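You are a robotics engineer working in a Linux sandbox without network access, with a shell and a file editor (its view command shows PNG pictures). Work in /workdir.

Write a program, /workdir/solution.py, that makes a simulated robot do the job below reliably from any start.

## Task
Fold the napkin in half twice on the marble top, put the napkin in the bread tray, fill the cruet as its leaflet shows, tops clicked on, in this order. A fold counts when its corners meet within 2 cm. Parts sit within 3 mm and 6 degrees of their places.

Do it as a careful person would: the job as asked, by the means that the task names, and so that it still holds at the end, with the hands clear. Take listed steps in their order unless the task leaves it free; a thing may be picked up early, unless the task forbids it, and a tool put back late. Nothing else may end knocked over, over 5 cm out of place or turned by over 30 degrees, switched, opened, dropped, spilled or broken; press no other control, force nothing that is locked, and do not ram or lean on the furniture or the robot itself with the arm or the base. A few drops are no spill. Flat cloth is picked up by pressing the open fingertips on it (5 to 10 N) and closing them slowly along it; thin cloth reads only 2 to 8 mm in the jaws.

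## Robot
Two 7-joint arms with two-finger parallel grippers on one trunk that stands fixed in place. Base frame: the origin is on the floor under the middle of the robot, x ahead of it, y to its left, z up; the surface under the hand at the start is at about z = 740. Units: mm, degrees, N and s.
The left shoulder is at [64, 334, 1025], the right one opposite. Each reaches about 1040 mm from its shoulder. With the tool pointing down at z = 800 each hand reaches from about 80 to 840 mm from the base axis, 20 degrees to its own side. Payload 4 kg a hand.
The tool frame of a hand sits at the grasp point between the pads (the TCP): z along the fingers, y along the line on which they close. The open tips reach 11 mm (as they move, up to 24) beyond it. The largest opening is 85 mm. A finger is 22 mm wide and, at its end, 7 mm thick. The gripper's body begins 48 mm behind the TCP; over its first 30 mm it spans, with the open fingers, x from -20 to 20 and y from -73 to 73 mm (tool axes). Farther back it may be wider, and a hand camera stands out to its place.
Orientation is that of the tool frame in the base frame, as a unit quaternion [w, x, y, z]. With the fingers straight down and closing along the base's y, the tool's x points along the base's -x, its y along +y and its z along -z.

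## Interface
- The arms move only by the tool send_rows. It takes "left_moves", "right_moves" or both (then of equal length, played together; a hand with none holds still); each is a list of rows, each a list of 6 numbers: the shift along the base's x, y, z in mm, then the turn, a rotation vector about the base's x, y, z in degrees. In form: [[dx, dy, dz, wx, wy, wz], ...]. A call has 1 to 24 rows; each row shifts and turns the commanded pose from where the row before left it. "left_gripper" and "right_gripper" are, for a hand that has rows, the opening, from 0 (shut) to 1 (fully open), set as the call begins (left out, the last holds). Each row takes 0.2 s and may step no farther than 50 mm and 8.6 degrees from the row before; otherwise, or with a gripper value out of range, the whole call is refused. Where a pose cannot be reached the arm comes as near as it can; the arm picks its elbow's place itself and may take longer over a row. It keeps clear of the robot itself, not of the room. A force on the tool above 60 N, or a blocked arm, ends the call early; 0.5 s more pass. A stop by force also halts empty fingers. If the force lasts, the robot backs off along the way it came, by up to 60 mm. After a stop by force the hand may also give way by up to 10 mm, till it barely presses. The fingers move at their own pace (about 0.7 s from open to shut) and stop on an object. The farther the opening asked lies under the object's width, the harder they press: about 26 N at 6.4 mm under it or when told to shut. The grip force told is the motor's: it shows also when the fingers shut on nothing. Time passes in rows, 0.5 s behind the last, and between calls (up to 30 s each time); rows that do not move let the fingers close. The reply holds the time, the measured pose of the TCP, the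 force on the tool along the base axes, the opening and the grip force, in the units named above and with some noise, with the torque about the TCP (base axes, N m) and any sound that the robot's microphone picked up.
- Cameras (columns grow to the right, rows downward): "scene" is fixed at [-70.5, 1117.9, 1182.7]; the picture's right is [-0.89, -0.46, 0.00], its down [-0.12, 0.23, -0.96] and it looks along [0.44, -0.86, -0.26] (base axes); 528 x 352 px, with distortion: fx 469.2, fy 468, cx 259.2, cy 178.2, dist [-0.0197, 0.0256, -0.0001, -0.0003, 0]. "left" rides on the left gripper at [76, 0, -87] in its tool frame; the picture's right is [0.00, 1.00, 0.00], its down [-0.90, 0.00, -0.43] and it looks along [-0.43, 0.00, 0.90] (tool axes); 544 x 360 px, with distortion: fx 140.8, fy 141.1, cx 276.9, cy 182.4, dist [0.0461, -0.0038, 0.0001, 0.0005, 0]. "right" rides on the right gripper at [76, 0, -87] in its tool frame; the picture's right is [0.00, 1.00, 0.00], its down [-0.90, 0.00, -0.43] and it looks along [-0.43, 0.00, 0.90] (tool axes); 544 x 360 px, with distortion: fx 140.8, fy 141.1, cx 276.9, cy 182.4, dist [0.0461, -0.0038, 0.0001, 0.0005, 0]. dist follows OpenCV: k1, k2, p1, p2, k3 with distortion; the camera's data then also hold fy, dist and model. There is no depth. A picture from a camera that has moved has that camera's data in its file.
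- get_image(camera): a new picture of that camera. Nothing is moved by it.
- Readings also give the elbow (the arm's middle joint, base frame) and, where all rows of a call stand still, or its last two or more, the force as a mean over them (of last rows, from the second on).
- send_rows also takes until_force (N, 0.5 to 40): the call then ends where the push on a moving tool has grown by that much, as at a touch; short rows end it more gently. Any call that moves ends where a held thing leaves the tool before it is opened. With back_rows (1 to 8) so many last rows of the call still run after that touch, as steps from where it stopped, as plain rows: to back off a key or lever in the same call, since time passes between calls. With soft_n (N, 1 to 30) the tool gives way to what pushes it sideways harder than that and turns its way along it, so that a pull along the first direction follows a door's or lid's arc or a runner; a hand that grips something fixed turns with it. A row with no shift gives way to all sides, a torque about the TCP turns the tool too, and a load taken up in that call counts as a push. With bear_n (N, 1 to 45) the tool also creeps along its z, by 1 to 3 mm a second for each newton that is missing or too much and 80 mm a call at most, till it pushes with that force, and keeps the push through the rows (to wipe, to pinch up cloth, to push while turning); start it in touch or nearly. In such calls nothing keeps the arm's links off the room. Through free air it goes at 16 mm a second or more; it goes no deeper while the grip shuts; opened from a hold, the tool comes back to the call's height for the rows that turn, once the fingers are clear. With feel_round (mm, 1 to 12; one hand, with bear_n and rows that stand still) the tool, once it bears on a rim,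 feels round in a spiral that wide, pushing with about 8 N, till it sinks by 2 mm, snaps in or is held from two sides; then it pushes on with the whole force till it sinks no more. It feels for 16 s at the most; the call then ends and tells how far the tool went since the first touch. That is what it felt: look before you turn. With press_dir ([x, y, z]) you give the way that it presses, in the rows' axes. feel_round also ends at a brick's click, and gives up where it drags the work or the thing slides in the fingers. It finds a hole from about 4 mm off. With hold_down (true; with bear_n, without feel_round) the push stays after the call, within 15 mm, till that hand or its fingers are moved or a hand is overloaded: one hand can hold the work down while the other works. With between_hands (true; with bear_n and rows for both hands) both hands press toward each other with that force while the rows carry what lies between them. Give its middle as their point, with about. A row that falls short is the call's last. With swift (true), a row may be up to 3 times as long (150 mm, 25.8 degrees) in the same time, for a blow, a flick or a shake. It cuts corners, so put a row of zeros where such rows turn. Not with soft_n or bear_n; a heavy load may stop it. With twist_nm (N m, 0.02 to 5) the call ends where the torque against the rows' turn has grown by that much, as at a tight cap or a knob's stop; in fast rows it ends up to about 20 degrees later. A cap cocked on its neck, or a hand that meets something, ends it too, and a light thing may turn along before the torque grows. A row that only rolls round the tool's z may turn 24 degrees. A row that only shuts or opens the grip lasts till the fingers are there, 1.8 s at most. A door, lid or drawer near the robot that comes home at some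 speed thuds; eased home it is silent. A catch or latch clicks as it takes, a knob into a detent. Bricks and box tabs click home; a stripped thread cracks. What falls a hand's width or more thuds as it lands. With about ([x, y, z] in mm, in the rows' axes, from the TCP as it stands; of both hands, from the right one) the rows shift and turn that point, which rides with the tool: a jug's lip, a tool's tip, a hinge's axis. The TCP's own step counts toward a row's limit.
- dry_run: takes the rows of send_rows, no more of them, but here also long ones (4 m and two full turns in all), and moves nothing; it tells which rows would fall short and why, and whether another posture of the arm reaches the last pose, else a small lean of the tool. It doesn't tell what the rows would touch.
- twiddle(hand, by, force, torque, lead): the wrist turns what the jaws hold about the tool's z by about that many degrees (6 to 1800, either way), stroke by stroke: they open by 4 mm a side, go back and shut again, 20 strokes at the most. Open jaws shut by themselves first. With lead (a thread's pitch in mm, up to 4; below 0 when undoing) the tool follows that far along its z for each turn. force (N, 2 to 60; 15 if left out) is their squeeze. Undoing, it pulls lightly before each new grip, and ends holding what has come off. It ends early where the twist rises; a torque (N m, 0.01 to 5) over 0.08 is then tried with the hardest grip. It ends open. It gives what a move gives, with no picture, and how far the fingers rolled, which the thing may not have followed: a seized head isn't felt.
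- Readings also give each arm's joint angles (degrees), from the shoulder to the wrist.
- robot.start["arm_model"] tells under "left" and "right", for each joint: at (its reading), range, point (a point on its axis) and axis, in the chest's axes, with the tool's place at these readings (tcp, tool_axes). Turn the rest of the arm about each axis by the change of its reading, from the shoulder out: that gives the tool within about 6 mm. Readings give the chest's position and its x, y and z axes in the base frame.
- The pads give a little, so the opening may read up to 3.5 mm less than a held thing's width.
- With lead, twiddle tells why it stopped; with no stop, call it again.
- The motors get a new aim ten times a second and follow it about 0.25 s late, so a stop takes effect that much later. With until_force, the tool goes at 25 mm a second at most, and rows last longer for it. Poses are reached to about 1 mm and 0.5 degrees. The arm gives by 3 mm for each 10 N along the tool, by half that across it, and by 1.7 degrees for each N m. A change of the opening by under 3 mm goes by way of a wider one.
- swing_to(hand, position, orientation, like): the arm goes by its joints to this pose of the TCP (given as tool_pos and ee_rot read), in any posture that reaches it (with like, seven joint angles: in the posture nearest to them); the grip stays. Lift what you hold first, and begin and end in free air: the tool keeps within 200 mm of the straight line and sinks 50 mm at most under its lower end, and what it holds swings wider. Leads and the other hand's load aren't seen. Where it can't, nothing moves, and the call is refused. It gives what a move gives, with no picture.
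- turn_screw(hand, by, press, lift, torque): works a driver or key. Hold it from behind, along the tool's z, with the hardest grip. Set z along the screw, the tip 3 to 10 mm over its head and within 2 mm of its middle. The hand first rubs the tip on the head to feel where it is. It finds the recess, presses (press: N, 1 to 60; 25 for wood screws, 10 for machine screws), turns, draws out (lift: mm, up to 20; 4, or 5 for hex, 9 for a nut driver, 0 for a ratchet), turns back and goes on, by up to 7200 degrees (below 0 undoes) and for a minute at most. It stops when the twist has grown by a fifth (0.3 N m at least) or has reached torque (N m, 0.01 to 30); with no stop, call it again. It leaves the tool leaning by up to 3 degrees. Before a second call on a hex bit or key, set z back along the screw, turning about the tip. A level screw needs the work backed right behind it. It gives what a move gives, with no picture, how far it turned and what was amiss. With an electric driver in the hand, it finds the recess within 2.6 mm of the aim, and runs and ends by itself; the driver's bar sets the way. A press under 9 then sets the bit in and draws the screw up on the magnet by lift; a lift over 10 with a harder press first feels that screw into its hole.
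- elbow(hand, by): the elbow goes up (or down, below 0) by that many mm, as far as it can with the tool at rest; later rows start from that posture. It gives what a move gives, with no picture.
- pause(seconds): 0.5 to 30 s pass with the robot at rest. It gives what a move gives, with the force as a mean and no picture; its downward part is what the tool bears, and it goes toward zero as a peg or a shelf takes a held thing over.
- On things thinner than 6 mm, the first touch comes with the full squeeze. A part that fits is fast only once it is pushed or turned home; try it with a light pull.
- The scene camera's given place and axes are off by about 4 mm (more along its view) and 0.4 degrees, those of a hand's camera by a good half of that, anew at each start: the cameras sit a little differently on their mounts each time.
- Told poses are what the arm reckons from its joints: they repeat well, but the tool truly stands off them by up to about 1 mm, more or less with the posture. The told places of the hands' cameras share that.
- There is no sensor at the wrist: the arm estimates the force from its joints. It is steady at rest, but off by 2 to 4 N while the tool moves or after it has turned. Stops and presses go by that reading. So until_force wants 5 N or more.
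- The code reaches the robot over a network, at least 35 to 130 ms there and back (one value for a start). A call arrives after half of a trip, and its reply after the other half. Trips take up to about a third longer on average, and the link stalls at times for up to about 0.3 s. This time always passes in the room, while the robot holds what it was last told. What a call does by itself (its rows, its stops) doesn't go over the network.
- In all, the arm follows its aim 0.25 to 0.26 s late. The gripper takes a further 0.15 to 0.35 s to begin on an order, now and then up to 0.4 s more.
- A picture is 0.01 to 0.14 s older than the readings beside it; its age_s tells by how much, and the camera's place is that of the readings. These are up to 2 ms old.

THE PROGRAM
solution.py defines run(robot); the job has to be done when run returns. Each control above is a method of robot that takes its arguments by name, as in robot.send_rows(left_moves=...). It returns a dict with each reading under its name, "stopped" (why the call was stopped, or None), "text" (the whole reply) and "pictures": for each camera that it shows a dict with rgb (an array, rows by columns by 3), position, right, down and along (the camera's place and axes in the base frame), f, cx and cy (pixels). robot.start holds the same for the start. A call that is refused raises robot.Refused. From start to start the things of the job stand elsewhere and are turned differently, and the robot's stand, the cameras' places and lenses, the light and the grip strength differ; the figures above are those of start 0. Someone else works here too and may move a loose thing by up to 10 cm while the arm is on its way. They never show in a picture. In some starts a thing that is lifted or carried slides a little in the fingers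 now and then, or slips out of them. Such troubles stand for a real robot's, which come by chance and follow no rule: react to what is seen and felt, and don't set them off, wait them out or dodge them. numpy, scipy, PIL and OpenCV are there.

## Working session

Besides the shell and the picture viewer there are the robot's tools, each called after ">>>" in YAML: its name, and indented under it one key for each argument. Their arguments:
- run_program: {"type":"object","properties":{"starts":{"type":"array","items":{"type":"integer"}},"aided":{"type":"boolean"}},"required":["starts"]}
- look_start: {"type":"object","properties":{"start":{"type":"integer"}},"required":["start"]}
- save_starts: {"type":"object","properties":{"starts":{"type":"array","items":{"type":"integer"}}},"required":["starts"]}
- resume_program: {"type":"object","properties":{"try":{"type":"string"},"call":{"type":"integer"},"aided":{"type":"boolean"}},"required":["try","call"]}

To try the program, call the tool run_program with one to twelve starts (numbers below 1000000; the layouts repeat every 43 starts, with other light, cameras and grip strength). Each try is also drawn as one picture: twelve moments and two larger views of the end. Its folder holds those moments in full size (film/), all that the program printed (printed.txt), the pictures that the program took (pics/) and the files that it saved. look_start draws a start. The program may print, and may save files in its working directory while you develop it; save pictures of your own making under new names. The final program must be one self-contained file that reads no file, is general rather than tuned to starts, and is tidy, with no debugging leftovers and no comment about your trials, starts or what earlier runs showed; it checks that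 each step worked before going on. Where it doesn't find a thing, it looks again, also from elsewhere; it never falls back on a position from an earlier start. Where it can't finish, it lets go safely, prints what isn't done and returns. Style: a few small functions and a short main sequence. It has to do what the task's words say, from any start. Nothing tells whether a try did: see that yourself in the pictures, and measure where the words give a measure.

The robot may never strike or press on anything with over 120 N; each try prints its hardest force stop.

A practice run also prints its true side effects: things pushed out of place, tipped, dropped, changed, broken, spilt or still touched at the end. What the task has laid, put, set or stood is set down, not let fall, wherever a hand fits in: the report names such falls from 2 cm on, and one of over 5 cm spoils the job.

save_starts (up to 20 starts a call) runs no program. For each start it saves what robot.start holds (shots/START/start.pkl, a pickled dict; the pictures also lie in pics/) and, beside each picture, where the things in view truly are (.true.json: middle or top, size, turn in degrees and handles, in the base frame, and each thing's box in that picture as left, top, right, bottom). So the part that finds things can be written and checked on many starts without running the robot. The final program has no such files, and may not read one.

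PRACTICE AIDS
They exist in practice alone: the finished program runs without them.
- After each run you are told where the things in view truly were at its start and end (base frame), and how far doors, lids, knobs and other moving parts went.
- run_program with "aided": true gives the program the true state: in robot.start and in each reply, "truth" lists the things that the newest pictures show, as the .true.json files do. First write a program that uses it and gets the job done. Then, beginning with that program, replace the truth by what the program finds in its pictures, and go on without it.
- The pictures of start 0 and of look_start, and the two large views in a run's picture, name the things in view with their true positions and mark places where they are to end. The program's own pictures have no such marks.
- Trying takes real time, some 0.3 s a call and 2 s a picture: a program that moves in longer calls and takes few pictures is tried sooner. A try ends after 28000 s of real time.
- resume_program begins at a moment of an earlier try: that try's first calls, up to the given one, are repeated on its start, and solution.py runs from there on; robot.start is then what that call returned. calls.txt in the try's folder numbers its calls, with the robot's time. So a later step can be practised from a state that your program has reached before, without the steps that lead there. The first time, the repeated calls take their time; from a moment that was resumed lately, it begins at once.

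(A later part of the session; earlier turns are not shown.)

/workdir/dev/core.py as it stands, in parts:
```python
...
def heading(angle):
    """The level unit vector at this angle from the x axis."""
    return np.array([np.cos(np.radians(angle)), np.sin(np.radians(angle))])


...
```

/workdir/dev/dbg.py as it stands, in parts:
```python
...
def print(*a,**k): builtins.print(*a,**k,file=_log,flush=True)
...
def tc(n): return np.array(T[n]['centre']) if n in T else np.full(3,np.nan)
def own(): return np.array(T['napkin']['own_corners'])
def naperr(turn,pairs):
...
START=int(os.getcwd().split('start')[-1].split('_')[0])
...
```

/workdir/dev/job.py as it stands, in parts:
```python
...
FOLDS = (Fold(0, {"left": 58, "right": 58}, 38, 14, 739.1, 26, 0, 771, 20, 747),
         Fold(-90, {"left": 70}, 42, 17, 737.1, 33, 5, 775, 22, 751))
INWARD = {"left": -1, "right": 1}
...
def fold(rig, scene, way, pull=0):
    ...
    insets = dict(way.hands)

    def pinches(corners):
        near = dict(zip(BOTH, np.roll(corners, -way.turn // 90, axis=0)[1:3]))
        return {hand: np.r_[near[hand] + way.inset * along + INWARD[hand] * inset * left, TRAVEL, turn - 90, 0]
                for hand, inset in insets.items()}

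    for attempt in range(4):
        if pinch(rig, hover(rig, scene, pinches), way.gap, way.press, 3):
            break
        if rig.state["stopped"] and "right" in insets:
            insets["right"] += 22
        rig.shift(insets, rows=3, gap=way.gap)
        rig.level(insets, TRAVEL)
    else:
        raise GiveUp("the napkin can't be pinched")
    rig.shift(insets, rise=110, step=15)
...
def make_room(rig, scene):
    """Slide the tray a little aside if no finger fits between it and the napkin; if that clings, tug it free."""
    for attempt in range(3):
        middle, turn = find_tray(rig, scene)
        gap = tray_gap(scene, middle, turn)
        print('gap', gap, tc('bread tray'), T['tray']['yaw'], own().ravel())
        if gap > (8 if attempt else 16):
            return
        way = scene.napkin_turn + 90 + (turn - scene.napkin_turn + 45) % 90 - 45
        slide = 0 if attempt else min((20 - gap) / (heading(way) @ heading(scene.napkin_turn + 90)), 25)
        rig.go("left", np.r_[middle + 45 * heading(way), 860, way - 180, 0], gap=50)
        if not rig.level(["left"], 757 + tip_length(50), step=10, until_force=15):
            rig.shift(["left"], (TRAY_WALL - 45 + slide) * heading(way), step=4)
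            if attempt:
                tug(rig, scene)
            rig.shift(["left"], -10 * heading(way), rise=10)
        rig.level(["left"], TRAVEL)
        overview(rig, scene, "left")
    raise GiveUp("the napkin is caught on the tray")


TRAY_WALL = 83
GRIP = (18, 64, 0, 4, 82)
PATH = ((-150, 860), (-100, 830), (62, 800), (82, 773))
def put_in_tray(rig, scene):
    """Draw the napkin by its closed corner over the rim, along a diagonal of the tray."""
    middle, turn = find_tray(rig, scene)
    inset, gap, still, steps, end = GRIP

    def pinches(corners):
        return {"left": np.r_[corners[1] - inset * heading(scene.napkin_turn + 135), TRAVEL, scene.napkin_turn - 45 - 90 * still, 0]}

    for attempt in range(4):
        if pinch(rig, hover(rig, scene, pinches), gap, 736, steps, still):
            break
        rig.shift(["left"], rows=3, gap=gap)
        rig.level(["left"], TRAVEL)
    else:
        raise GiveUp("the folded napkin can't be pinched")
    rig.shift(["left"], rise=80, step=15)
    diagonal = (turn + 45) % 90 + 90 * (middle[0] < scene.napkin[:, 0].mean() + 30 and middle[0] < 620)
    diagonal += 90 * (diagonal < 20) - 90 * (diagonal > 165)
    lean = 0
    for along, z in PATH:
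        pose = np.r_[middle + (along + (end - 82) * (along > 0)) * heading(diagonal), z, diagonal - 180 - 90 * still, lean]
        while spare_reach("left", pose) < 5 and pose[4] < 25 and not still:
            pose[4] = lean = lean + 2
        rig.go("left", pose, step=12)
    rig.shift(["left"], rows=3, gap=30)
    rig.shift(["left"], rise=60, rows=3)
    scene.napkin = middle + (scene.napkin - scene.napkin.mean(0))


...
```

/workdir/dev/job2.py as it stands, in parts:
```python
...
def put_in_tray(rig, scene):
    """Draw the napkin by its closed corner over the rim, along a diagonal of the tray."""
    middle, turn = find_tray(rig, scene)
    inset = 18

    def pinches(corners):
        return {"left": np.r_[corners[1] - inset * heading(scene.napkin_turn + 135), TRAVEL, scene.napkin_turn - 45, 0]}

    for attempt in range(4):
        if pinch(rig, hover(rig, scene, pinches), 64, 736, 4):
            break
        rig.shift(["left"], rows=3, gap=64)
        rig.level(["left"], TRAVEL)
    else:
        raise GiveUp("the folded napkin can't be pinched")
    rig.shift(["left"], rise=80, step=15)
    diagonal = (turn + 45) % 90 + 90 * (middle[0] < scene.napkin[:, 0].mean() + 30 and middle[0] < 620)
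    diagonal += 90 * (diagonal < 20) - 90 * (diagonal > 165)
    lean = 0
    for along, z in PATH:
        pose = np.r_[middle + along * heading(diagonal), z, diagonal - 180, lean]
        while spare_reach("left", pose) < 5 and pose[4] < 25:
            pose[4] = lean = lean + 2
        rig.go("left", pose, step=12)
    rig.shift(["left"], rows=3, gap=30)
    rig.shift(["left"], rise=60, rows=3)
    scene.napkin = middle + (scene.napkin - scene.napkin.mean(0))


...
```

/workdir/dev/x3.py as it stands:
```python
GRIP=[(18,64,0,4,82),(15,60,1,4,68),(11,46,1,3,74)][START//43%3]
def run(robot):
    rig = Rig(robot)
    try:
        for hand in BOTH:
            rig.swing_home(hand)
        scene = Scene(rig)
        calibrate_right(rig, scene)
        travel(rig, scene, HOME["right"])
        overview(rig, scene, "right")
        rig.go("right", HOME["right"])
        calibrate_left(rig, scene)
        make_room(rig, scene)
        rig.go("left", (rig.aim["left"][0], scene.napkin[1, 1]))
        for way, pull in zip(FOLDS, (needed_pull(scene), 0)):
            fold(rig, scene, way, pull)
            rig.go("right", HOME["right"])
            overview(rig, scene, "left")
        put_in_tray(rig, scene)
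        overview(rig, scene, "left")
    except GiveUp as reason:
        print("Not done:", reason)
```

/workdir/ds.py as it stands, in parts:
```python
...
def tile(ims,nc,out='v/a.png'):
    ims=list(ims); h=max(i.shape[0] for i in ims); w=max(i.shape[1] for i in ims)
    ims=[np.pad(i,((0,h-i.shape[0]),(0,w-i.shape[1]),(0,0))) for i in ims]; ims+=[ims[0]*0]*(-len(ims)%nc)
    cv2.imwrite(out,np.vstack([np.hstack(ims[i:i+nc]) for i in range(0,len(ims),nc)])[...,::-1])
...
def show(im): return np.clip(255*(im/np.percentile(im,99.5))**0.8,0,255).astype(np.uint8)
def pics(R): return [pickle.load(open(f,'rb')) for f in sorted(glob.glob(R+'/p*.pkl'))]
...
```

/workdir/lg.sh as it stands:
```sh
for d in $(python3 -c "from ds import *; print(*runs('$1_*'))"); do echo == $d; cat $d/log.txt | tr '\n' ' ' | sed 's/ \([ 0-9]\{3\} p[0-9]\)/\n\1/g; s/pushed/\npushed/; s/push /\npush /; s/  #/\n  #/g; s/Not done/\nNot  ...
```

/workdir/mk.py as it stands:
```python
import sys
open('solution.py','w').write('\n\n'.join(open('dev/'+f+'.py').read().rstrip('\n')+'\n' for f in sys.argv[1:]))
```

>>> run_program:
  starts: [48,55,60,67,75,91,98,103,110,118]
  aided: true

```text
start 48: the program ran to its end; ended at 203 s after 114 calls; force stops 0; side effects: none; picture: runs/032_start48/film.png
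truly, at the start (base frame, mm): napkin middle [500.0, -20.0, 741.0], its own corners [[346.0, 117.0, 741.0], [356.0, -166.0, 741.0], [654.0, -164.0, 741.0], [643.0, 133.0, 741.0]], 99% lying open; marble top top [593.0, -65.0, 740.0], turned -90.0 degrees; tray top [393.0, 248.0, 745.0], turned -95.0 degrees; cruet stand middle [580.0, -349.0, 751.0], turned -90.0 degrees; oil bottle middle [404.0, -270.0, 791.0], turned -148.0 degrees; salt shaker middle [407.0, -354.0, 775.0], turned 120.0 degrees; chilli pot middle [469.0, -274.0, 767.0], turned 86.0 degrees; cheese pot middle [611.0, -467.0, 767.0], turned -151.0 degrees; bottle cap middle [573.0, -245.0, 748.0], turned 176.0 degrees; shaker top middle [425.0, -474.0, 749.0], turned -131.0 degrees; chilli pot lid middle [332.0, -511.0, 747.0], turned 65.0 degrees; cheese pot lid middle [298.0, -430.0, 747.0], turned 11.0 degrees; bread tray middle [393.0, 248.0, 757.0], turned -95.0 degrees
truly, at the end (base frame, mm): napkin middle [387.0, 256.0, 748.0], its own corners [[441.0, 173.0, 748.0], [439.0, 172.0, 746.0], [441.0, 173.0, 746.0], [442.0, 177.0, 750.0]], 25% lying open; marble top top [593.0, -65.0, 740.0], turned -90.0 degrees; tray top [392.0, 257.0, 745.0], turned -95.0 degrees; cruet stand middle [580.0, -349.0, 751.0], turned -90.0 degrees; oil bottle middle [404.0, -270.0, 791.0], turned -148.0 degrees; salt shaker middle [407.0, -354.0, 775.0], turned 120.0 degrees; chilli pot middle [469.0, -274.0, 767.0], turned 86.0 degrees; cheese pot middle [611.0, -467.0, 767.0], turned -151.0 degrees; bottle cap middle [573.0, -245.0, 748.0], turned 176.0 degrees; shaker top middle [425.0, -474.0, 749.0], turned -131.0 degrees; chilli pot lid middle [332.0, -511.0, 747.0], turned 65.0 degrees; cheese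 pot lid middle [298.0, -430.0, 747.0], turned 11.0 degrees; bread tray middle [392.0, 257.0, 757.0], turned -95.0 degrees; cruet leaflet middle [798.0, -232.0, 873.0], turned -84.0 degrees; label feeder middle [591.0, 498.0, 777.0], turned -90.0 degrees
truly, parts that move: mailer right inner wall turns from 90 (shut) to 0 (open) degrees: 0 at the start, 0 to 0 on the way, 0 at the end

start 55: the program ran to its end; ended at 121 s after 77 calls; force stops 0; side effects: none; picture: runs/032_start55/film.png
truly, at the start (base frame, mm): napkin middle [584.0, 28.0, 741.0], its own corners [[422.0, 154.0, 741.0], [450.0, -128.0, 741.0], [747.0, -106.0, 741.0], [717.0, 190.0, 741.0]], 100% lying open; marble top top [643.0, -15.0, 740.0], turned -90.0 degrees; tray top [472.0, 288.0, 745.0], turned -91.0 degrees; cruet stand middle [663.0, -267.0, 751.0], turned -14.0 degrees; oil bottle middle [393.0, -352.0, 791.0], turned -79.0 degrees; salt shaker middle [521.0, -200.0, 775.0], turned -160.0 degrees; chilli pot middle [535.0, -280.0, 767.0], turned 5.0 degrees; cheese pot middle [639.0, -399.0, 767.0], turned -161.0 degrees; bottle cap middle [574.0, -426.0, 748.0], turned -95.0 degrees; shaker top middle [517.0, -370.0, 749.0], turned 91.0 degrees; chilli pot lid middle [395.0, -216.0, 747.0], turned 146.0 degrees; cheese pot lid middle [439.0, -438.0, 747.0], turned -14.0 degrees; bread tray middle [472.0, 288.0, 757.0], turned -91.0 degrees
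truly, at the end (base frame, mm): napkin middle [576.0, 26.0, 741.0], its own corners [[631.0, 180.0, 741.0], [662.0, -113.0, 744.0], [662.0, -114.0, 741.0], [628.0, 183.0, 741.0]], 51% lying open; marble top top [643.0, -15.0, 740.0], turned -90.0 degrees; tray top [472.0, 290.0, 745.0], turned -91.0 degrees; cruet stand middle [663.0, -267.0, 751.0], turned -14.0 degrees; oil bottle middle [393.0, -352.0, 791.0], turned -79.0 degrees; salt shaker middle [521.0, -200.0, 775.0], turned -160.0 degrees; chilli pot middle [535.0, -280.0, 767.0], turned 5.0 degrees; cheese pot middle [639.0, -399.0, 767.0], turned -161.0 degrees; bottle cap middle [574.0, -426.0, 748.0], turned -95.0 degrees; shaker top middle [517.0, -370.0, 749.0], turned 91.0 degrees; chilli pot lid middle [395.0, -216.0, 747.0], turned 146.0 degrees; cheese pot lid middle [439.0, -438.0, 747.0], turned -14.0 degrees; bread tray middle [472.0, 290.0, 757.0], turned -91.0 degrees; label middle [588.0, 548.0, 816.0], turned -90.0 degrees; label feeder middle [641.0, 548.0, 777.0], turned -90.0 degrees
truly, parts that move: mailer right inner wall turns from 90 (shut) to 0 (open) degrees: 0 at the start, 0 to 0 on the way, 0 at the end; mailer right wall top turns from 90 (shut) to 0 (open) degrees: 0 at the start, 0 to 0 on the way, 0 at the end

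start 60: the program ran to its end; ended at 185 s after 107 calls; force stops 0; side effects: none; picture: runs/032_start60/film.png
truly, at the start (base frame, mm): napkin middle [547.0, -10.0, 741.0], its own corners [[383.0, 115.0, 741.0], [415.0, -166.0, 741.0], [711.0, -142.0, 741.0], [678.0, 154.0, 741.0]], 100% lying open; marble top top [593.0, -65.0, 740.0], turned -90.0 degrees; tray top [439.0, 256.0, 745.0], turned -107.0 degrees; cruet stand middle [624.0, -326.0, 751.0], turned -64.0 degrees; oil bottle middle [322.0, -316.0, 791.0], turned -174.0 degrees; salt shaker middle [318.0, -171.0, 775.0], turned 158.0 degrees; chilli pot middle [487.0, -466.0, 767.0], turned 29.0 degrees; cheese pot middle [409.0, -494.0, 767.0], turned 83.0 degrees; bottle cap middle [603.0, -457.0, 748.0], turned 99.0 degrees; shaker top middle [344.0, -418.0, 749.0], turned -139.0 degrees; chilli pot lid middle [440.0, -327.0, 747.0], turned -24.0 degrees; cheese pot lid middle [442.0, -232.0, 747.0], turned -57.0 degrees; bread tray middle [439.0, 256.0, 757.0], turned -107.0 degrees; cruet leaflet middle [829.0, -250.0, 873.0], turned -90.0 degrees
truly, at the end (base frame, mm): napkin middle [443.0, 273.0, 748.0], its own corners [[481.0, 182.0, 749.0], [480.0, 180.0, 746.0], [482.0, 182.0, 746.0], [483.0, 186.0, 752.0]], 25% lying open; marble top top [593.0, -65.0, 740.0], turned -90.0 degrees; tray top [446.0, 276.0, 745.0], turned -106.0 degrees; cruet stand middle [624.0, -326.0, 751.0], turned -64.0 degrees; oil bottle middle [322.0, -316.0, 791.0], turned -174.0 degrees; salt shaker middle [318.0, -171.0, 775.0], turned 158.0 degrees; chilli pot middle [487.0, -466.0, 767.0], turned 29.0 degrees; cheese pot middle [409.0, -494.0, 767.0], turned 83.0 degrees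; bottle cap middle [603.0, -457.0, 748.0], turned 99.0 degrees; shaker top middle [344.0, -418.0, 749.0], turned -139.0 degrees; chilli pot lid middle [440.0, -327.0, 747.0], turned -24.0 degrees; cheese pot lid middle [442.0, -232.0, 747.0], turned -57.0 degrees; bread tray middle [446.0, 276.0, 757.0], turned -106.0 degrees; label middle [538.0, 498.0, 816.0], turned -90.0 degrees; label feeder middle [591.0, 498.0, 777.0], turned -90.0 degrees; cruet leaflet middle [829.0, -250.0, 873.0], turned -90.0 degrees
truly, parts that move: mailer right inner wall turns from 90 (shut) to 0 (open) degrees: 0 at the start, 0 to 0 on the way, 0 at the end

start 67: the program ran to its end; ended at 189 s after 105 calls; force stops 0; side effects: none; picture: runs/032_start67/film.png
truly, at the start (base frame, mm): napkin middle [542.0, 45.0, 741.0], its own corners [[382.0, 174.0, 741.0], [405.0, -107.0, 741.0], [702.0, -92.0, 741.0], [678.0, 205.0, 741.0]], 100% lying open; marble top top [593.0, -15.0, 740.0], turned -90.0 degrees; tray top [487.0, 304.0, 745.0], turned -71.0 degrees; cruet stand middle [636.0, -335.0, 751.0], turned -177.0 degrees; oil bottle middle [521.0, -234.0, 791.0], turned -78.0 degrees; salt shaker middle [453.0, -376.0, 775.0], turned -96.0 degrees; chilli pot middle [318.0, -382.0, 767.0], turned -8.0 degrees; cheese pot middle [347.0, -138.0, 767.0], turned -99.0 degrees; bottle cap middle [449.0, -240.0, 748.0], turned 160.0 degrees; shaker top middle [572.0, -165.0, 749.0], turned 17.0 degrees; chilli pot lid middle [472.0, -300.0, 747.0], turned 0.0 degrees; cheese pot lid middle [335.0, -227.0, 747.0], turned 25.0 degrees; bread tray middle [487.0, 304.0, 757.0], turned -71.0 degrees
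truly, at the end (base frame, mm): napkin middle [475.0, 323.0, 749.0], its own corners [[552.0, 263.0, 748.0], [553.0, 261.0, 747.0], [556.0, 261.0, 746.0], [550.0, 274.0, 749.0]], 25% lying open; marble top top [593.0, -15.0, 740.0], turned -90.0 degrees; tray top [479.0, 326.0, 745.0], turned -72.0 degrees; cruet stand middle [636.0, -335.0, 751.0], turned -177.0 degrees; oil bottle middle [521.0, -234.0, 791.0], turned -78.0 degrees; salt shaker middle [453.0, -376.0, 775.0], turned -96.0 degrees; chilli pot middle [318.0, -382.0, 767.0], turned -8.0 degrees; cheese pot middle [347.0, -138.0, 767.0], turned -99.0 degrees; bottle cap middle [449.0, -240.0, 748.0], turned 160.0 degrees; shaker top middle [572.0, -165.0, 749.0], turned 17.0 degrees; chilli pot lid middle [472.0, -300.0, 747.0], turned 0.0 degrees; cheese pot lid middle [335.0, -227.0, 747.0], turned 25.0 degrees; bread tray middle [479.0, 326.0, 757.0], turned -72.0 degrees; label middle [538.0, 548.0, 816.0], turned -90.0 degrees; label feeder middle [591.0, 548.0, 777.0], turned -90.0 degrees; mailer right inner wall middle [406.0, 624.0, 741.0], turned to 0.0 degrees (shut 90.0, open 0.0)
truly, parts that move: mailer right inner wall turns from 90 (shut) to 0 (open) degrees: 0 at the start, 0 to 0 on the way, 0 at the end

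start 75: the program ran to its end; ended at 174 s after 92 calls; force stops 0; side effects: none; picture: runs/032_start75/film.png
truly, at the start (base frame, mm): napkin middle [534.0, 5.0, 741.0], its own corners [[368.0, 126.0, 741.0], [405.0, -155.0, 741.0], [701.0, -124.0, 741.0], [661.0, 171.0, 741.0]], 100% lying open; marble top top [593.0, -15.0, 740.0], turned -90.0 degrees; tray top [499.0, 291.0, 745.0], turned -95.0 degrees; cruet stand middle [574.0, -372.0, 751.0], turned 108.0 degrees; oil bottle middle [302.0, -117.0, 791.0], turned 70.0 degrees; salt shaker middle [386.0, -202.0, 775.0], turned -71.0 degrees; chilli pot middle [350.0, -279.0, 767.0], turned -133.0 degrees; cheese pot middle [457.0, -203.0, 767.0], turned -128.0 degrees; bottle cap middle [592.0, -250.0, 748.0], turned 78.0 degrees; shaker top middle [297.0, -374.0, 749.0], turned 69.0 degrees; chilli pot lid middle [426.0, -329.0, 747.0], turned -27.0 degrees; cheese pot lid middle [452.0, -400.0, 747.0], turned 83.0 degrees; bread tray middle [499.0, 291.0, 757.0], turned -95.0 degrees
truly, at the end (base frame, mm): napkin middle [505.0, 300.0, 748.0], its own corners [[570.0, 224.0, 749.0], [570.0, 226.0, 747.0], [570.0, 228.0, 746.0], [573.0, 229.0, 751.0]], 26% lying open; marble top top [593.0, -15.0, 740.0], turned -90.0 degrees; tray top [499.0, 291.0, 745.0], turned -95.0 degrees; cruet stand middle [574.0, -372.0, 751.0], turned 108.0 degrees; oil bottle middle [302.0, -117.0, 791.0], turned 70.0 degrees; salt shaker middle [386.0, -202.0, 775.0], turned -71.0 degrees; chilli pot middle [350.0, -279.0, 767.0], turned -133.0 degrees; cheese pot middle [457.0, -203.0, 767.0], turned -128.0 degrees; bottle cap middle [592.0, -250.0, 748.0], turned 78.0 degrees; shaker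 top middle [297.0, -374.0, 749.0], turned 69.0 degrees; chilli pot lid middle [426.0, -329.0, 747.0], turned -27.0 degrees; cheese pot lid middle [452.0, -400.0, 747.0], turned 83.0 degrees; bread tray middle [499.0, 291.0, 757.0], turned -95.0 degrees; label feeder middle [591.0, 548.0, 777.0], turned -90.0 degrees; cruet leaflet middle [807.0, -126.0, 873.0], turned -91.0 degrees
truly, parts that move: mailer right inner wall turns from 90 (shut) to 0 (open) degrees: 0 at the start, 0 to 0 on the way, 0 at the end

start 91: the program ran to its end; ended at 196 s after 106 calls; force stops 0; side effects: none; picture: runs/032_start91/film.png
truly, at the start (base frame, mm): napkin middle [500.0, -19.0, 741.0], its own corners [[346.0, 117.0, 741.0], [356.0, -166.0, 741.0], [654.0, -163.0, 741.0], [643.0, 134.0, 741.0]], 99% lying open; marble top top [593.0, -65.0, 740.0], turned -90.0 degrees; tray top [393.0, 248.0, 745.0], turned -95.0 degrees; cruet stand middle [580.0, -349.0, 751.0], turned -90.0 degrees; oil bottle middle [404.0, -270.0, 791.0], turned -148.0 degrees; salt shaker middle [407.0, -354.0, 775.0], turned 120.0 degrees; chilli pot middle [469.0, -273.0, 767.0], turned 86.0 degrees; cheese pot middle [611.0, -467.0, 767.0], turned -151.0 degrees; bottle cap middle [573.0, -245.0, 748.0], turned 176.0 degrees; shaker top middle [425.0, -474.0, 749.0], turned -131.0 degrees; chilli pot lid middle [332.0, -511.0, 747.0], turned 65.0 degrees; cheese pot lid middle [298.0, -430.0, 747.0], turned 11.0 degrees; bread tray middle [393.0, 248.0, 757.0], turned -95.0 degrees
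truly, at the end (base frame, mm): napkin middle [406.0, 263.0, 748.0], its own corners [[479.0, 193.0, 747.0], [476.0, 194.0, 746.0], [476.0, 194.0, 746.0], [481.0, 195.0, 749.0]], 25% lying open; marble top top [593.0, -65.0, 740.0], turned -90.0 degrees; tray top [393.0, 254.0, 745.0], turned -96.0 degrees; cruet stand middle [580.0, -349.0, 751.0], turned -90.0 degrees; oil bottle middle [404.0, -270.0, 791.0], turned -148.0 degrees; salt shaker middle [407.0, -354.0, 775.0], turned 120.0 degrees; chilli pot middle [469.0, -273.0, 767.0], turned 86.0 degrees; cheese pot middle [611.0, -467.0, 767.0], turned -151.0 degrees; bottle cap middle [573.0, -245.0, 748.0], turned 176.0 degrees; shaker top middle [425.0, -474.0, 749.0], turned -131.0 degrees; chilli pot lid middle [332.0, -511.0, 747.0], turned 65.0 degrees; cheese pot lid middle [298.0, -430.0, 747.0], turned 11.0 degrees; bread tray middle [393.0, 254.0, 757.0], turned -96.0 degrees; label middle [538.0, 498.0, 816.0], turned -90.0 degrees; cruet leaflet middle [798.0, -232.0, 873.0], turned -84.0 degrees; label feeder middle [591.0, 498.0, 777.0], turned -90.0 degrees
truly, parts that move: mailer right inner wall turns from 90 (shut) to 0 (open) degrees: 0 at the start, 0 to 0 on the way, 0 at the end

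start 98: the program ran to its end; ended at 204 s after 106 calls; force stops 0; side effects: none; picture: runs/032_start98/film.png
truly, at the start (base frame, mm): napkin middle [584.0, 27.0, 741.0], its own corners [[422.0, 154.0, 741.0], [450.0, -128.0, 741.0], [747.0, -107.0, 741.0], [717.0, 190.0, 741.0]], 100% lying open; marble top top [643.0, -15.0, 740.0], turned -90.0 degrees; tray top [472.0, 288.0, 745.0], turned -91.0 degrees; cruet stand middle [663.0, -267.0, 751.0], turned -14.0 degrees; oil bottle middle [393.0, -352.0, 791.0], turned -79.0 degrees; salt shaker middle [521.0, -200.0, 775.0], turned -160.0 degrees; chilli pot middle [535.0, -281.0, 767.0], turned 5.0 degrees; cheese pot middle [639.0, -399.0, 767.0], turned -162.0 degrees; bottle cap middle [574.0, -426.0, 748.0], turned -95.0 degrees; shaker top middle [517.0, -371.0, 749.0], turned 91.0 degrees; chilli pot lid middle [395.0, -216.0, 747.0], turned 146.0 degrees; cheese pot lid middle [439.0, -438.0, 747.0], turned -14.0 degrees; bread tray middle [472.0, 288.0, 757.0], turned -91.0 degrees
truly, at the end (base frame, mm): napkin middle [473.0, 310.0, 748.0], its own corners [[550.0, 244.0, 748.0], [544.0, 245.0, 747.0], [544.0, 246.0, 746.0], [549.0, 248.0, 749.0]], 25% lying open; marble top top [643.0, -15.0, 740.0], turned -90.0 degrees; tray top [471.0, 299.0, 745.0], turned -91.0 degrees; cruet stand middle [663.0, -267.0, 751.0], turned -14.0 degrees; oil bottle middle [393.0, -352.0, 791.0], turned -79.0 degrees; salt shaker middle [521.0, -200.0, 775.0], turned -160.0 degrees; chilli pot middle [535.0, -281.0, 767.0], turned 5.0 degrees; cheese pot middle [639.0, -399.0, 767.0], turned -162.0 degrees; bottle cap middle [574.0, -426.0, 748.0], turned -95.0 degrees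; shaker top middle [517.0, -371.0, 749.0], turned 91.0 degrees; chilli pot lid middle [395.0, -216.0, 747.0], turned 146.0 degrees; cheese pot lid middle [439.0, -438.0, 747.0], turned -14.0 degrees; bread tray middle [471.0, 299.0, 757.0], turned -91.0 degrees; label middle [588.0, 548.0, 816.0], turned -90.0 degrees; label feeder middle [641.0, 548.0, 777.0], turned -90.0 degrees
truly, parts that move: mailer right inner wall turns from 90 (shut) to 0 (open) degrees: 0 at the start, 0 to 0 on the way, 0 at the end

start 103: the program ran to its end; ended at 189 s after 106 calls; force stops 0; side effects: none; picture: runs/032_start103/film.png
truly, at the start (base frame, mm): napkin middle [547.0, -10.0, 741.0], its own corners [[383.0, 115.0, 741.0], [415.0, -166.0, 741.0], [711.0, -142.0, 741.0], [678.0, 154.0, 741.0]], 100% lying open; marble top top [593.0, -65.0, 740.0], turned -90.0 degrees; tray top [439.0, 256.0, 745.0], turned -107.0 degrees; cruet stand middle [624.0, -326.0, 751.0], turned -64.0 degrees; oil bottle middle [322.0, -316.0, 791.0], turned -174.0 degrees; salt shaker middle [318.0, -171.0, 775.0], turned 158.0 degrees; chilli pot middle [487.0, -466.0, 767.0], turned 29.0 degrees; cheese pot middle [409.0, -494.0, 767.0], turned 83.0 degrees; bottle cap middle [603.0, -457.0, 748.0], turned 99.0 degrees; shaker top middle [344.0, -418.0, 749.0], turned -139.0 degrees; chilli pot lid middle [440.0, -327.0, 747.0], turned -24.0 degrees; cheese pot lid middle [442.0, -232.0, 747.0], turned -57.0 degrees; cruet leaflet middle [829.0, -250.0, 873.0], turned -90.0 degrees; bread tray middle [439.0, 256.0, 757.0], turned -107.0 degrees
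truly, at the end (base frame, mm): napkin middle [454.0, 282.0, 748.0], its own corners [[503.0, 194.0, 749.0], [502.0, 198.0, 747.0], [502.0, 198.0, 746.0], [507.0, 196.0, 750.0]], 25% lying open; marble top top [593.0, -65.0, 740.0], turned -90.0 degrees; tray top [446.0, 275.0, 745.0], turned -106.0 degrees; cruet stand middle [624.0, -326.0, 751.0], turned -64.0 degrees; oil bottle middle [322.0, -316.0, 791.0], turned -174.0 degrees; salt shaker middle [318.0, -171.0, 775.0], turned 158.0 degrees; chilli pot middle [487.0, -466.0, 767.0], turned 29.0 degrees; cheese pot middle [409.0, -494.0, 767.0], turned 83.0 degrees; bottle cap middle [603.0, -457.0, 748.0], turned 99.0 degrees; shaker top middle [344.0, -418.0, 749.0], turned -139.0 degrees; chilli pot lid middle [440.0, -327.0, 747.0], turned -24.0 degrees; cheese pot lid middle [442.0, -232.0, 747.0], turned -57.0 degrees; bread tray middle [446.0, 275.0, 757.0], turned -106.0 degrees; label feeder middle [591.0, 498.0, 777.0], turned -90.0 degrees; cruet leaflet middle [829.0, -250.0, 873.0], turned -90.0 degrees; mailer right inner wall middle [406.0, 574.0, 741.0], turned to 0.0 degrees (shut 90.0, open 0.0)
truly, parts that move: mailer right inner wall turns from 90 (shut) to 0 (open) degrees: 0 at the start, 0 to 0 on the way, 0 at the end; mailer right wall top turns from 90 (shut) to 0 (open) degrees: 0 at the start, 0 to 0 on the way, 0 at the end

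start 110: the program ran to its end; ended at 187 s after 104 calls; force stops 0; side effects: none; picture: runs/032_start110/film.png
truly, at the start (base frame, mm): napkin middle [542.0, 45.0, 741.0], its own corners [[382.0, 175.0, 741.0], [405.0, -107.0, 741.0], [702.0, -91.0, 741.0], [678.0, 205.0, 741.0]], 100% lying open; marble top top [593.0, -15.0, 740.0], turned -90.0 degrees; tray top [487.0, 304.0, 745.0], turned -71.0 degrees; cruet stand middle [636.0, -335.0, 751.0], turned -177.0 degrees; oil bottle middle [521.0, -234.0, 791.0], turned -78.0 degrees; salt shaker middle [454.0, -376.0, 775.0], turned -96.0 degrees; chilli pot middle [318.0, -382.0, 767.0], turned -8.0 degrees; cheese pot middle [347.0, -138.0, 767.0], turned -99.0 degrees; bottle cap middle [449.0, -240.0, 748.0], turned 160.0 degrees; shaker top middle [572.0, -165.0, 749.0], turned 17.0 degrees; chilli pot lid middle [472.0, -300.0, 747.0], turned 0.0 degrees; cheese pot lid middle [336.0, -227.0, 747.0], turned 25.0 degrees; bread tray middle [487.0, 304.0, 757.0], turned -71.0 degrees; cruet leaflet middle [820.0, -116.0, 873.0], turned -89.0 degrees
truly, at the end (base frame, mm): napkin middle [478.0, 340.0, 748.0], its own corners [[570.0, 298.0, 747.0], [565.0, 296.0, 746.0], [565.0, 298.0, 746.0], [571.0, 303.0, 749.0]], 25% lying open; marble top top [593.0, -15.0, 740.0], turned -90.0 degrees; tray top [479.0, 327.0, 745.0], turned -72.0 degrees; cruet stand middle [636.0, -335.0, 751.0], turned -177.0 degrees; oil bottle middle [521.0, -234.0, 791.0], turned -78.0 degrees; salt shaker middle [454.0, -376.0, 775.0], turned -96.0 degrees; chilli pot middle [318.0, -382.0, 767.0], turned -8.0 degrees; cheese pot middle [347.0, -138.0, 767.0], turned -99.0 degrees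; bottle cap middle [449.0, -240.0, 748.0], turned 160.0 degrees; shaker top middle [572.0, -165.0, 749.0], turned 17.0 degrees; chilli pot lid middle [472.0, -300.0, 747.0], turned 0.0 degrees; cheese pot lid middle [336.0, -227.0, 747.0], turned 25.0 degrees; bread tray middle [479.0, 327.0, 757.0], turned -72.0 degrees; label middle [538.0, 548.0, 816.0], turned -90.0 degrees; label feeder middle [591.0, 548.0, 777.0], turned -90.0 degrees; mailer right inner wall middle [405.0, 624.0, 741.0], turned to 0.0 degrees (shut 90.0, open 0.0)
truly, parts that move: mailer right inner wall turns from 90 (shut) to 0 (open) degrees: 0 at the start, 0 to 0 on the way, 0 at the end

start 118: the program ran to its end; ended at 164 s after 91 calls; force stops 0; side effects: none; picture: runs/032_start118/film.png
truly, at the start (base frame, mm): napkin middle [534.0, 4.0, 741.0], its own corners [[368.0, 126.0, 741.0], [405.0, -155.0, 741.0], [701.0, -124.0, 741.0], [661.0, 171.0, 741.0]], 100% lying open; marble top top [593.0, -15.0, 740.0], turned -90.0 degrees; tray top [499.0, 291.0, 745.0], turned -95.0 degrees; cruet stand middle [574.0, -373.0, 751.0], turned 108.0 degrees; oil bottle middle [302.0, -117.0, 791.0], turned 70.0 degrees; salt shaker middle [386.0, -202.0, 775.0], turned -71.0 degrees; chilli pot middle [349.0, -279.0, 767.0], turned -133.0 degrees; cheese pot middle [457.0, -203.0, 767.0], turned -128.0 degrees; bottle cap middle [592.0, -251.0, 748.0], turned 78.0 degrees; shaker top middle [297.0, -374.0, 749.0], turned 69.0 degrees; chilli pot lid middle [426.0, -329.0, 747.0], turned -27.0 degrees; cheese pot lid middle [451.0, -401.0, 747.0], turned 82.0 degrees; bread tray middle [499.0, 291.0, 757.0], turned -95.0 degrees
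truly, at the end (base frame, mm): napkin middle [506.0, 301.0, 748.0], its own corners [[574.0, 227.0, 748.0], [572.0, 230.0, 746.0], [572.0, 231.0, 746.0], [576.0, 229.0, 750.0]], 26% lying open; marble top top [593.0, -15.0, 740.0], turned -90.0 degrees; tray top [499.0, 291.0, 745.0], turned -95.0 degrees; cruet stand middle [574.0, -373.0, 751.0], turned 108.0 degrees; oil bottle middle [302.0, -117.0, 791.0], turned 70.0 degrees; salt shaker middle [386.0, -202.0, 775.0], turned -71.0 degrees; chilli pot middle [349.0, -279.0, 767.0], turned -133.0 degrees; cheese pot middle [457.0, -203.0, 767.0], turned -128.0 degrees; bottle cap middle [592.0, -251.0, 748.0], turned 78.0 degrees; shaker top middle [297.0, -374.0, 749.0], turned 69.0 degrees; chilli pot lid middle [426.0, -329.0, 747.0], turned -27.0 degrees; cheese pot lid middle [451.0, -401.0, 747.0], turned 82.0 degrees; bread tray middle [499.0, 291.0, 757.0], turned -95.0 degrees; label middle [538.0, 548.0, 816.0], turned -90.0 degrees; label feeder middle [591.0, 548.0, 777.0], turned -90.0 degrees; cruet leaflet middle [807.0, -126.0, 873.0], turned -91.0 degrees
truly, parts that move: mailer right inner wall turns from 90 (shut) to 0 (open) degrees: 0 at the start, 0 to 0 on the way, 0 at the end
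```

```bash
cd /workdir; bash lg.sh 032 'FOLD pull 0.*\], .*\], |TRAY|#|pinch F|Not' 150
```

```text
== runs/032_start48
126 p19 pinch False [42.5]
160 p21 FOLD pull 0 [[-2, 1, 1], [4, 6, 2], [-1, 7, 3]] max 7 756.0 0.27
200 p25 TRAY [-141.    0.] [[-2, -1, 0], [0, 0, 2], [1, 4, 4]] max 7 774.0 0.25 off [-5. -1.]
== runs/032_start55
 95 p16 pinch False [42.4]
102 p17 pinch False [42.4]
109 p18 pinch False [42.8]
118 p19 pinch False [42.4] 
Not done: the napkin can't be pinched 
== runs/032_start60
145 p20 FOLD pull 0 [[-1, 1, 1], [5, 2, 4], [1, 5, 7]] max 8 757.0 0.27
182 p24 TRAY [-151.    0.] [[-1, -2, 0], [-1, 0, 3], [0, 4, 6]] max 9 773.0 0.25 off [-3. -3.]
== runs/032_start67
148 p19 FOLD pull 0 [[-1, 2, 1], [1, 6, 8], [-86, 90, 2]] max 124 759.0 0.27
187 p23 TRAY [-117.    0.] [[-3, 1, 1], [-3, 3, 2], [-2, 14, 3]] max 14 773.0 0.25 off [-4. -3.]
== runs/032_start75
133 p16 FOLD pull 0 [[-1, 2, 1], [5, -1, 5], [7, 6, 6]] max 11 758.0 0.27
171 p19 TRAY [-141.    0.] [[0, -2, 1], [0, -4, 3], [3, 1, 5]] max 6 769.0 0.26 off [6. 9.]
== runs/032_start91
154 p20 FOLD pull 0 [[-2, 2, 1], [5, 1, 1], [5, 6, 4]] max 8 756.0 0.27
193 p24 TRAY [-141.    0.] [[0, 0, 0], [3, -1, 1], [5, 2, 3]] max 5 760.0 0.25 off [13.  9.]
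== runs/032_start98
164 p20 FOLD pull 0 [[-2, 2, 1], [2, 2, 4], [-68, 72, 7]] max 99 763.0 0.27
201 p24 TRAY [-135.    0.] [[0, -1, 1], [6, -2, 2], [5, 2, 3]] max 6 772.0 0.25 off [ 2. 11.]
== runs/032_start103
149 p20 FOLD pull 0 [[-1, 2, 1], [5, -2, 5], [5, 5, 10]] max 12 757.0 0.27
186 p24 TRAY [-151.    0.] [[0, 0, 1], [2, -4, 3], [5, -1, 4]] max 6 773.0 0.25 off [8. 7.]
== runs/032_start110
148 p19 FOLD pull 0 [[-2, 3, 1], [5, 1, 1], [5, 6, 4]] max 8 755.0 0.27
185 p23 TRAY [-117.    0.] [[-1, -2, 0], [5, -2, 1], [7, 3, 3]] max 9 773.0 0.25 off [-1. 13.]
== runs/032_start118
124 p16 FOLD pull 0 [[0, 2, 1], [5, -3, 2], [1, 0, 5]] max 6 758.0 0.27
161 p19 TRAY [-139.    0.] [[0, -1, 0], [2, -4, 2], [4, -2, 4]] max 6 773.0 0.26 off [ 7. 10.]
```

```bash
cd /workdir; for s in 48 55 98; do grep -E '^gap' runs/032_start$s/log.txt | cut -c1-50; grep 'as much as' runs/032_start$s/trace.txt | cut -c1-110 | head -2; done; python3 - <<'E'
from ds import *
ims=[]
for s,ks in ((67,(19,20)),(98,(20,21)),(103,(20,21))):
    L=pics(f'runs/032_start{s}')
    for k in ks:
        v,T,h,c=L[k-1]; im=cv2.resize(show(v['rgb'])[20:260,110:430],None,fx=1.7,fy=1.7,interpolation=cv2.INTER_CUBIC); cv2.putText(im,f'{s} {k} {c:.0f}',(5,20),0,.6,(255,0,0),2); ims.append(im); print(s,k,v['tool'][0],v['gap'],T['napkin']['own_corners'])
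tile(ims[0::2]+ims[1::2],3)
E
```

```text
gap 13.578370618222737 [393. 248. 757.] -95.0 [ 34
gap 21.85429749521289 [393. 255. 757.] -96.0 [ 346
126.9 send_ l 5 {'until_force': 12} [485.9 111.5 790.5] [-176.5    0. ] F [ 1.5 -2.3  1.7] E [ 351  282 1324] 
gap 16.219016072906005 [472. 288. 757.] -91.0 [ 42
95.9 send_ l 5 {'until_force': 12} [563.  158.2 794.9] [-173.7    0. ] F [ 0.   1.1 -1.7] E [ 370  298 1306] J
102.8 send_ l 5 {'until_force': 12} [562.2 158.6 794. ] [-173.7    0. ] F [0.5 1.5 0.2] E [ 368  299 1308] J [
gap 13.821708151176594 [472. 288. 757.] -91.0 [ 42
gap 23.93499866834307 [471. 296. 757.] -92.0 [ 422
67 19 [523.4 178.3 890.1] 3.9 [[560.0, 231.0, 858.0], [612.0, -13.0, 742.0], [613.0, -16.0, 741.0], [505.0, 200.0, 818.0]]
67 20 [533.  -12.1 980. ] 85.3 [[613.0, -10.0, 749.0], [612.0, -14.0, 742.0], [613.0, -16.0, 741.0], [518.0, 65.0, 743.0]]
98 20 [558.4 160.1 892.1] 3.2 [[595.0, 202.0, 881.0], [661.0, -19.0, 742.0], [663.0, -23.0, 741.0], [570.0, 192.0, 835.0]]
98 21 [572.8 -27.8 981.3] 84.8 [[664.0, -20.0, 745.0], [660.0, -20.0, 742.0], [662.0, -22.0, 741.0], [585.0, 41.0, 748.0]]
103 20 [528.6 117.5 891.5] 3.6 [[584.0, 150.0, 879.0], [625.0, -69.0, 745.0], [625.0, -72.0, 741.0], [580.0, 151.0, 875.0]]
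103 21 [544.3 -70.8 981. ] 85.2 [[630.0, -75.0, 746.0], [624.0, -72.0, 742.0], [625.0, -74.0, 741.0], [629.0, -68.0, 751.0]]
```

View /workdir/v/a.png

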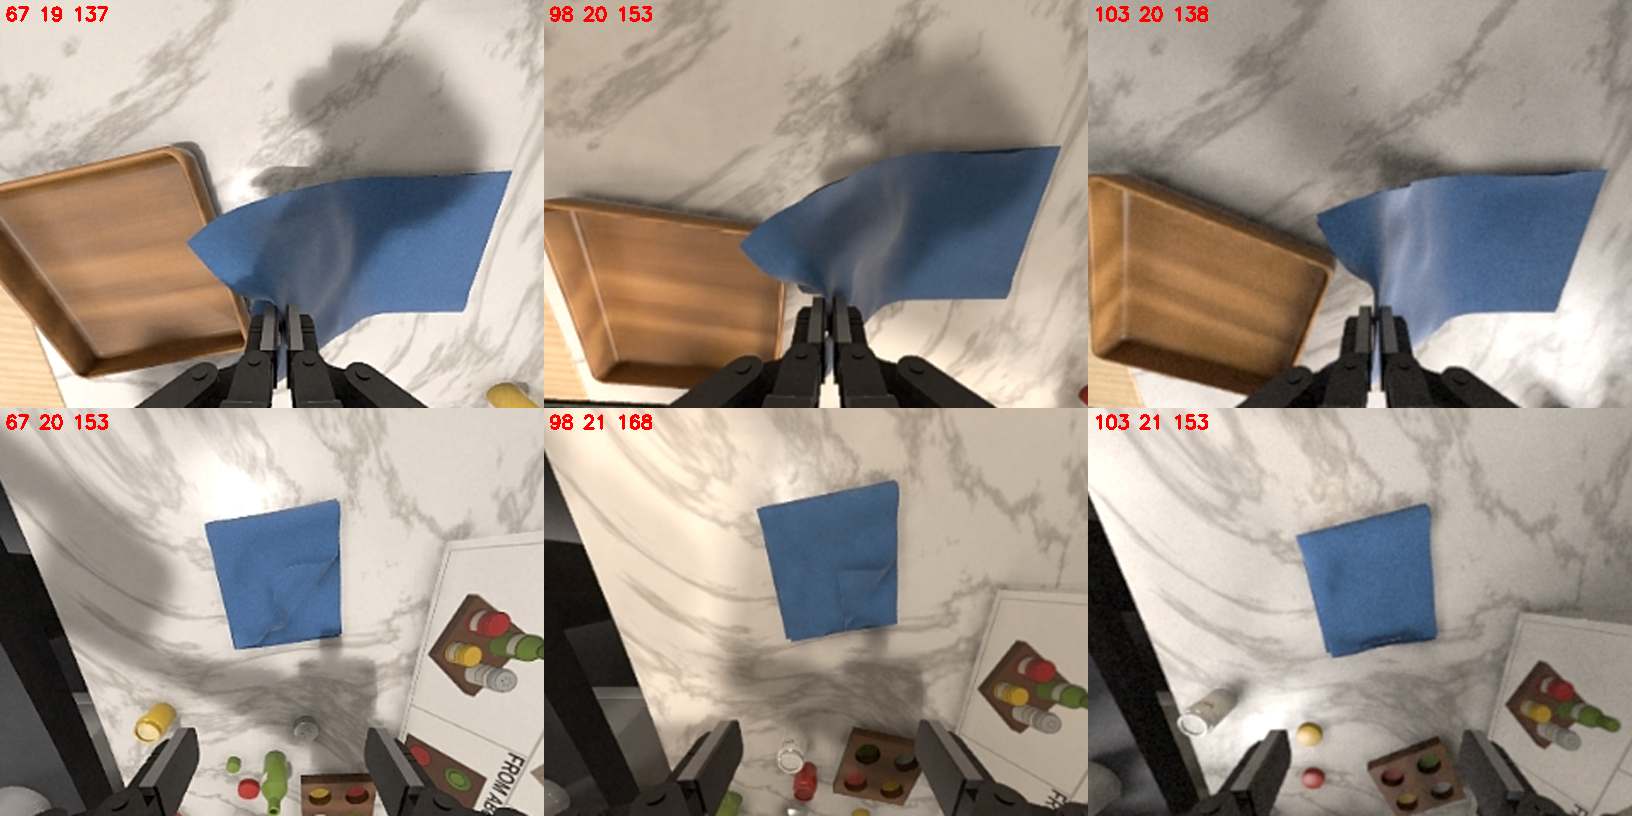

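```bash
cd /workdir; python3 - <<'E'
s=open('dev/job.py').read()
def rep(a,b):
    global s
    assert s.count(a)==1,(s.count(a),a); s=s.replace(a,b)
rep("< 5 and pose[4] < 25 and not still:","< 5 and pose[4] < 25:")
rep("if gap > (8 if attempt else 16):","if gap > (12 if attempt else 30):")
rep("min((20 - gap) / (heading(way) @ heading(scene.napkin_turn + 90)), 25)","min((35 - gap) / (heading(way) @ heading(scene.napkin_turn + 90)), 35)")
rep("way.gap, way.press, 3):","way.gap, way.press, 3, len(insets) == 1):")
rep("GRIP = (18, 64, 0, 4, 82)","GRIP = (11, 46, 1, 3, 64)")
rep("42, 17, 737.1, 33, 5, 775","42, 17, 737.1, 38, 1, 775")
open('dev/job.py','w').write(s)
s=open('dev/x3.py').read().split('\n',1)[1]
open('dev/x3.py','w').write("if START//43%2: FOLDS=(FOLDS[0],FOLDS[1]._replace(gap=36,inset=14,short=33))\n"+s)
E
python3 mk.py core see job dbg x3
```

```text
(no output)
```

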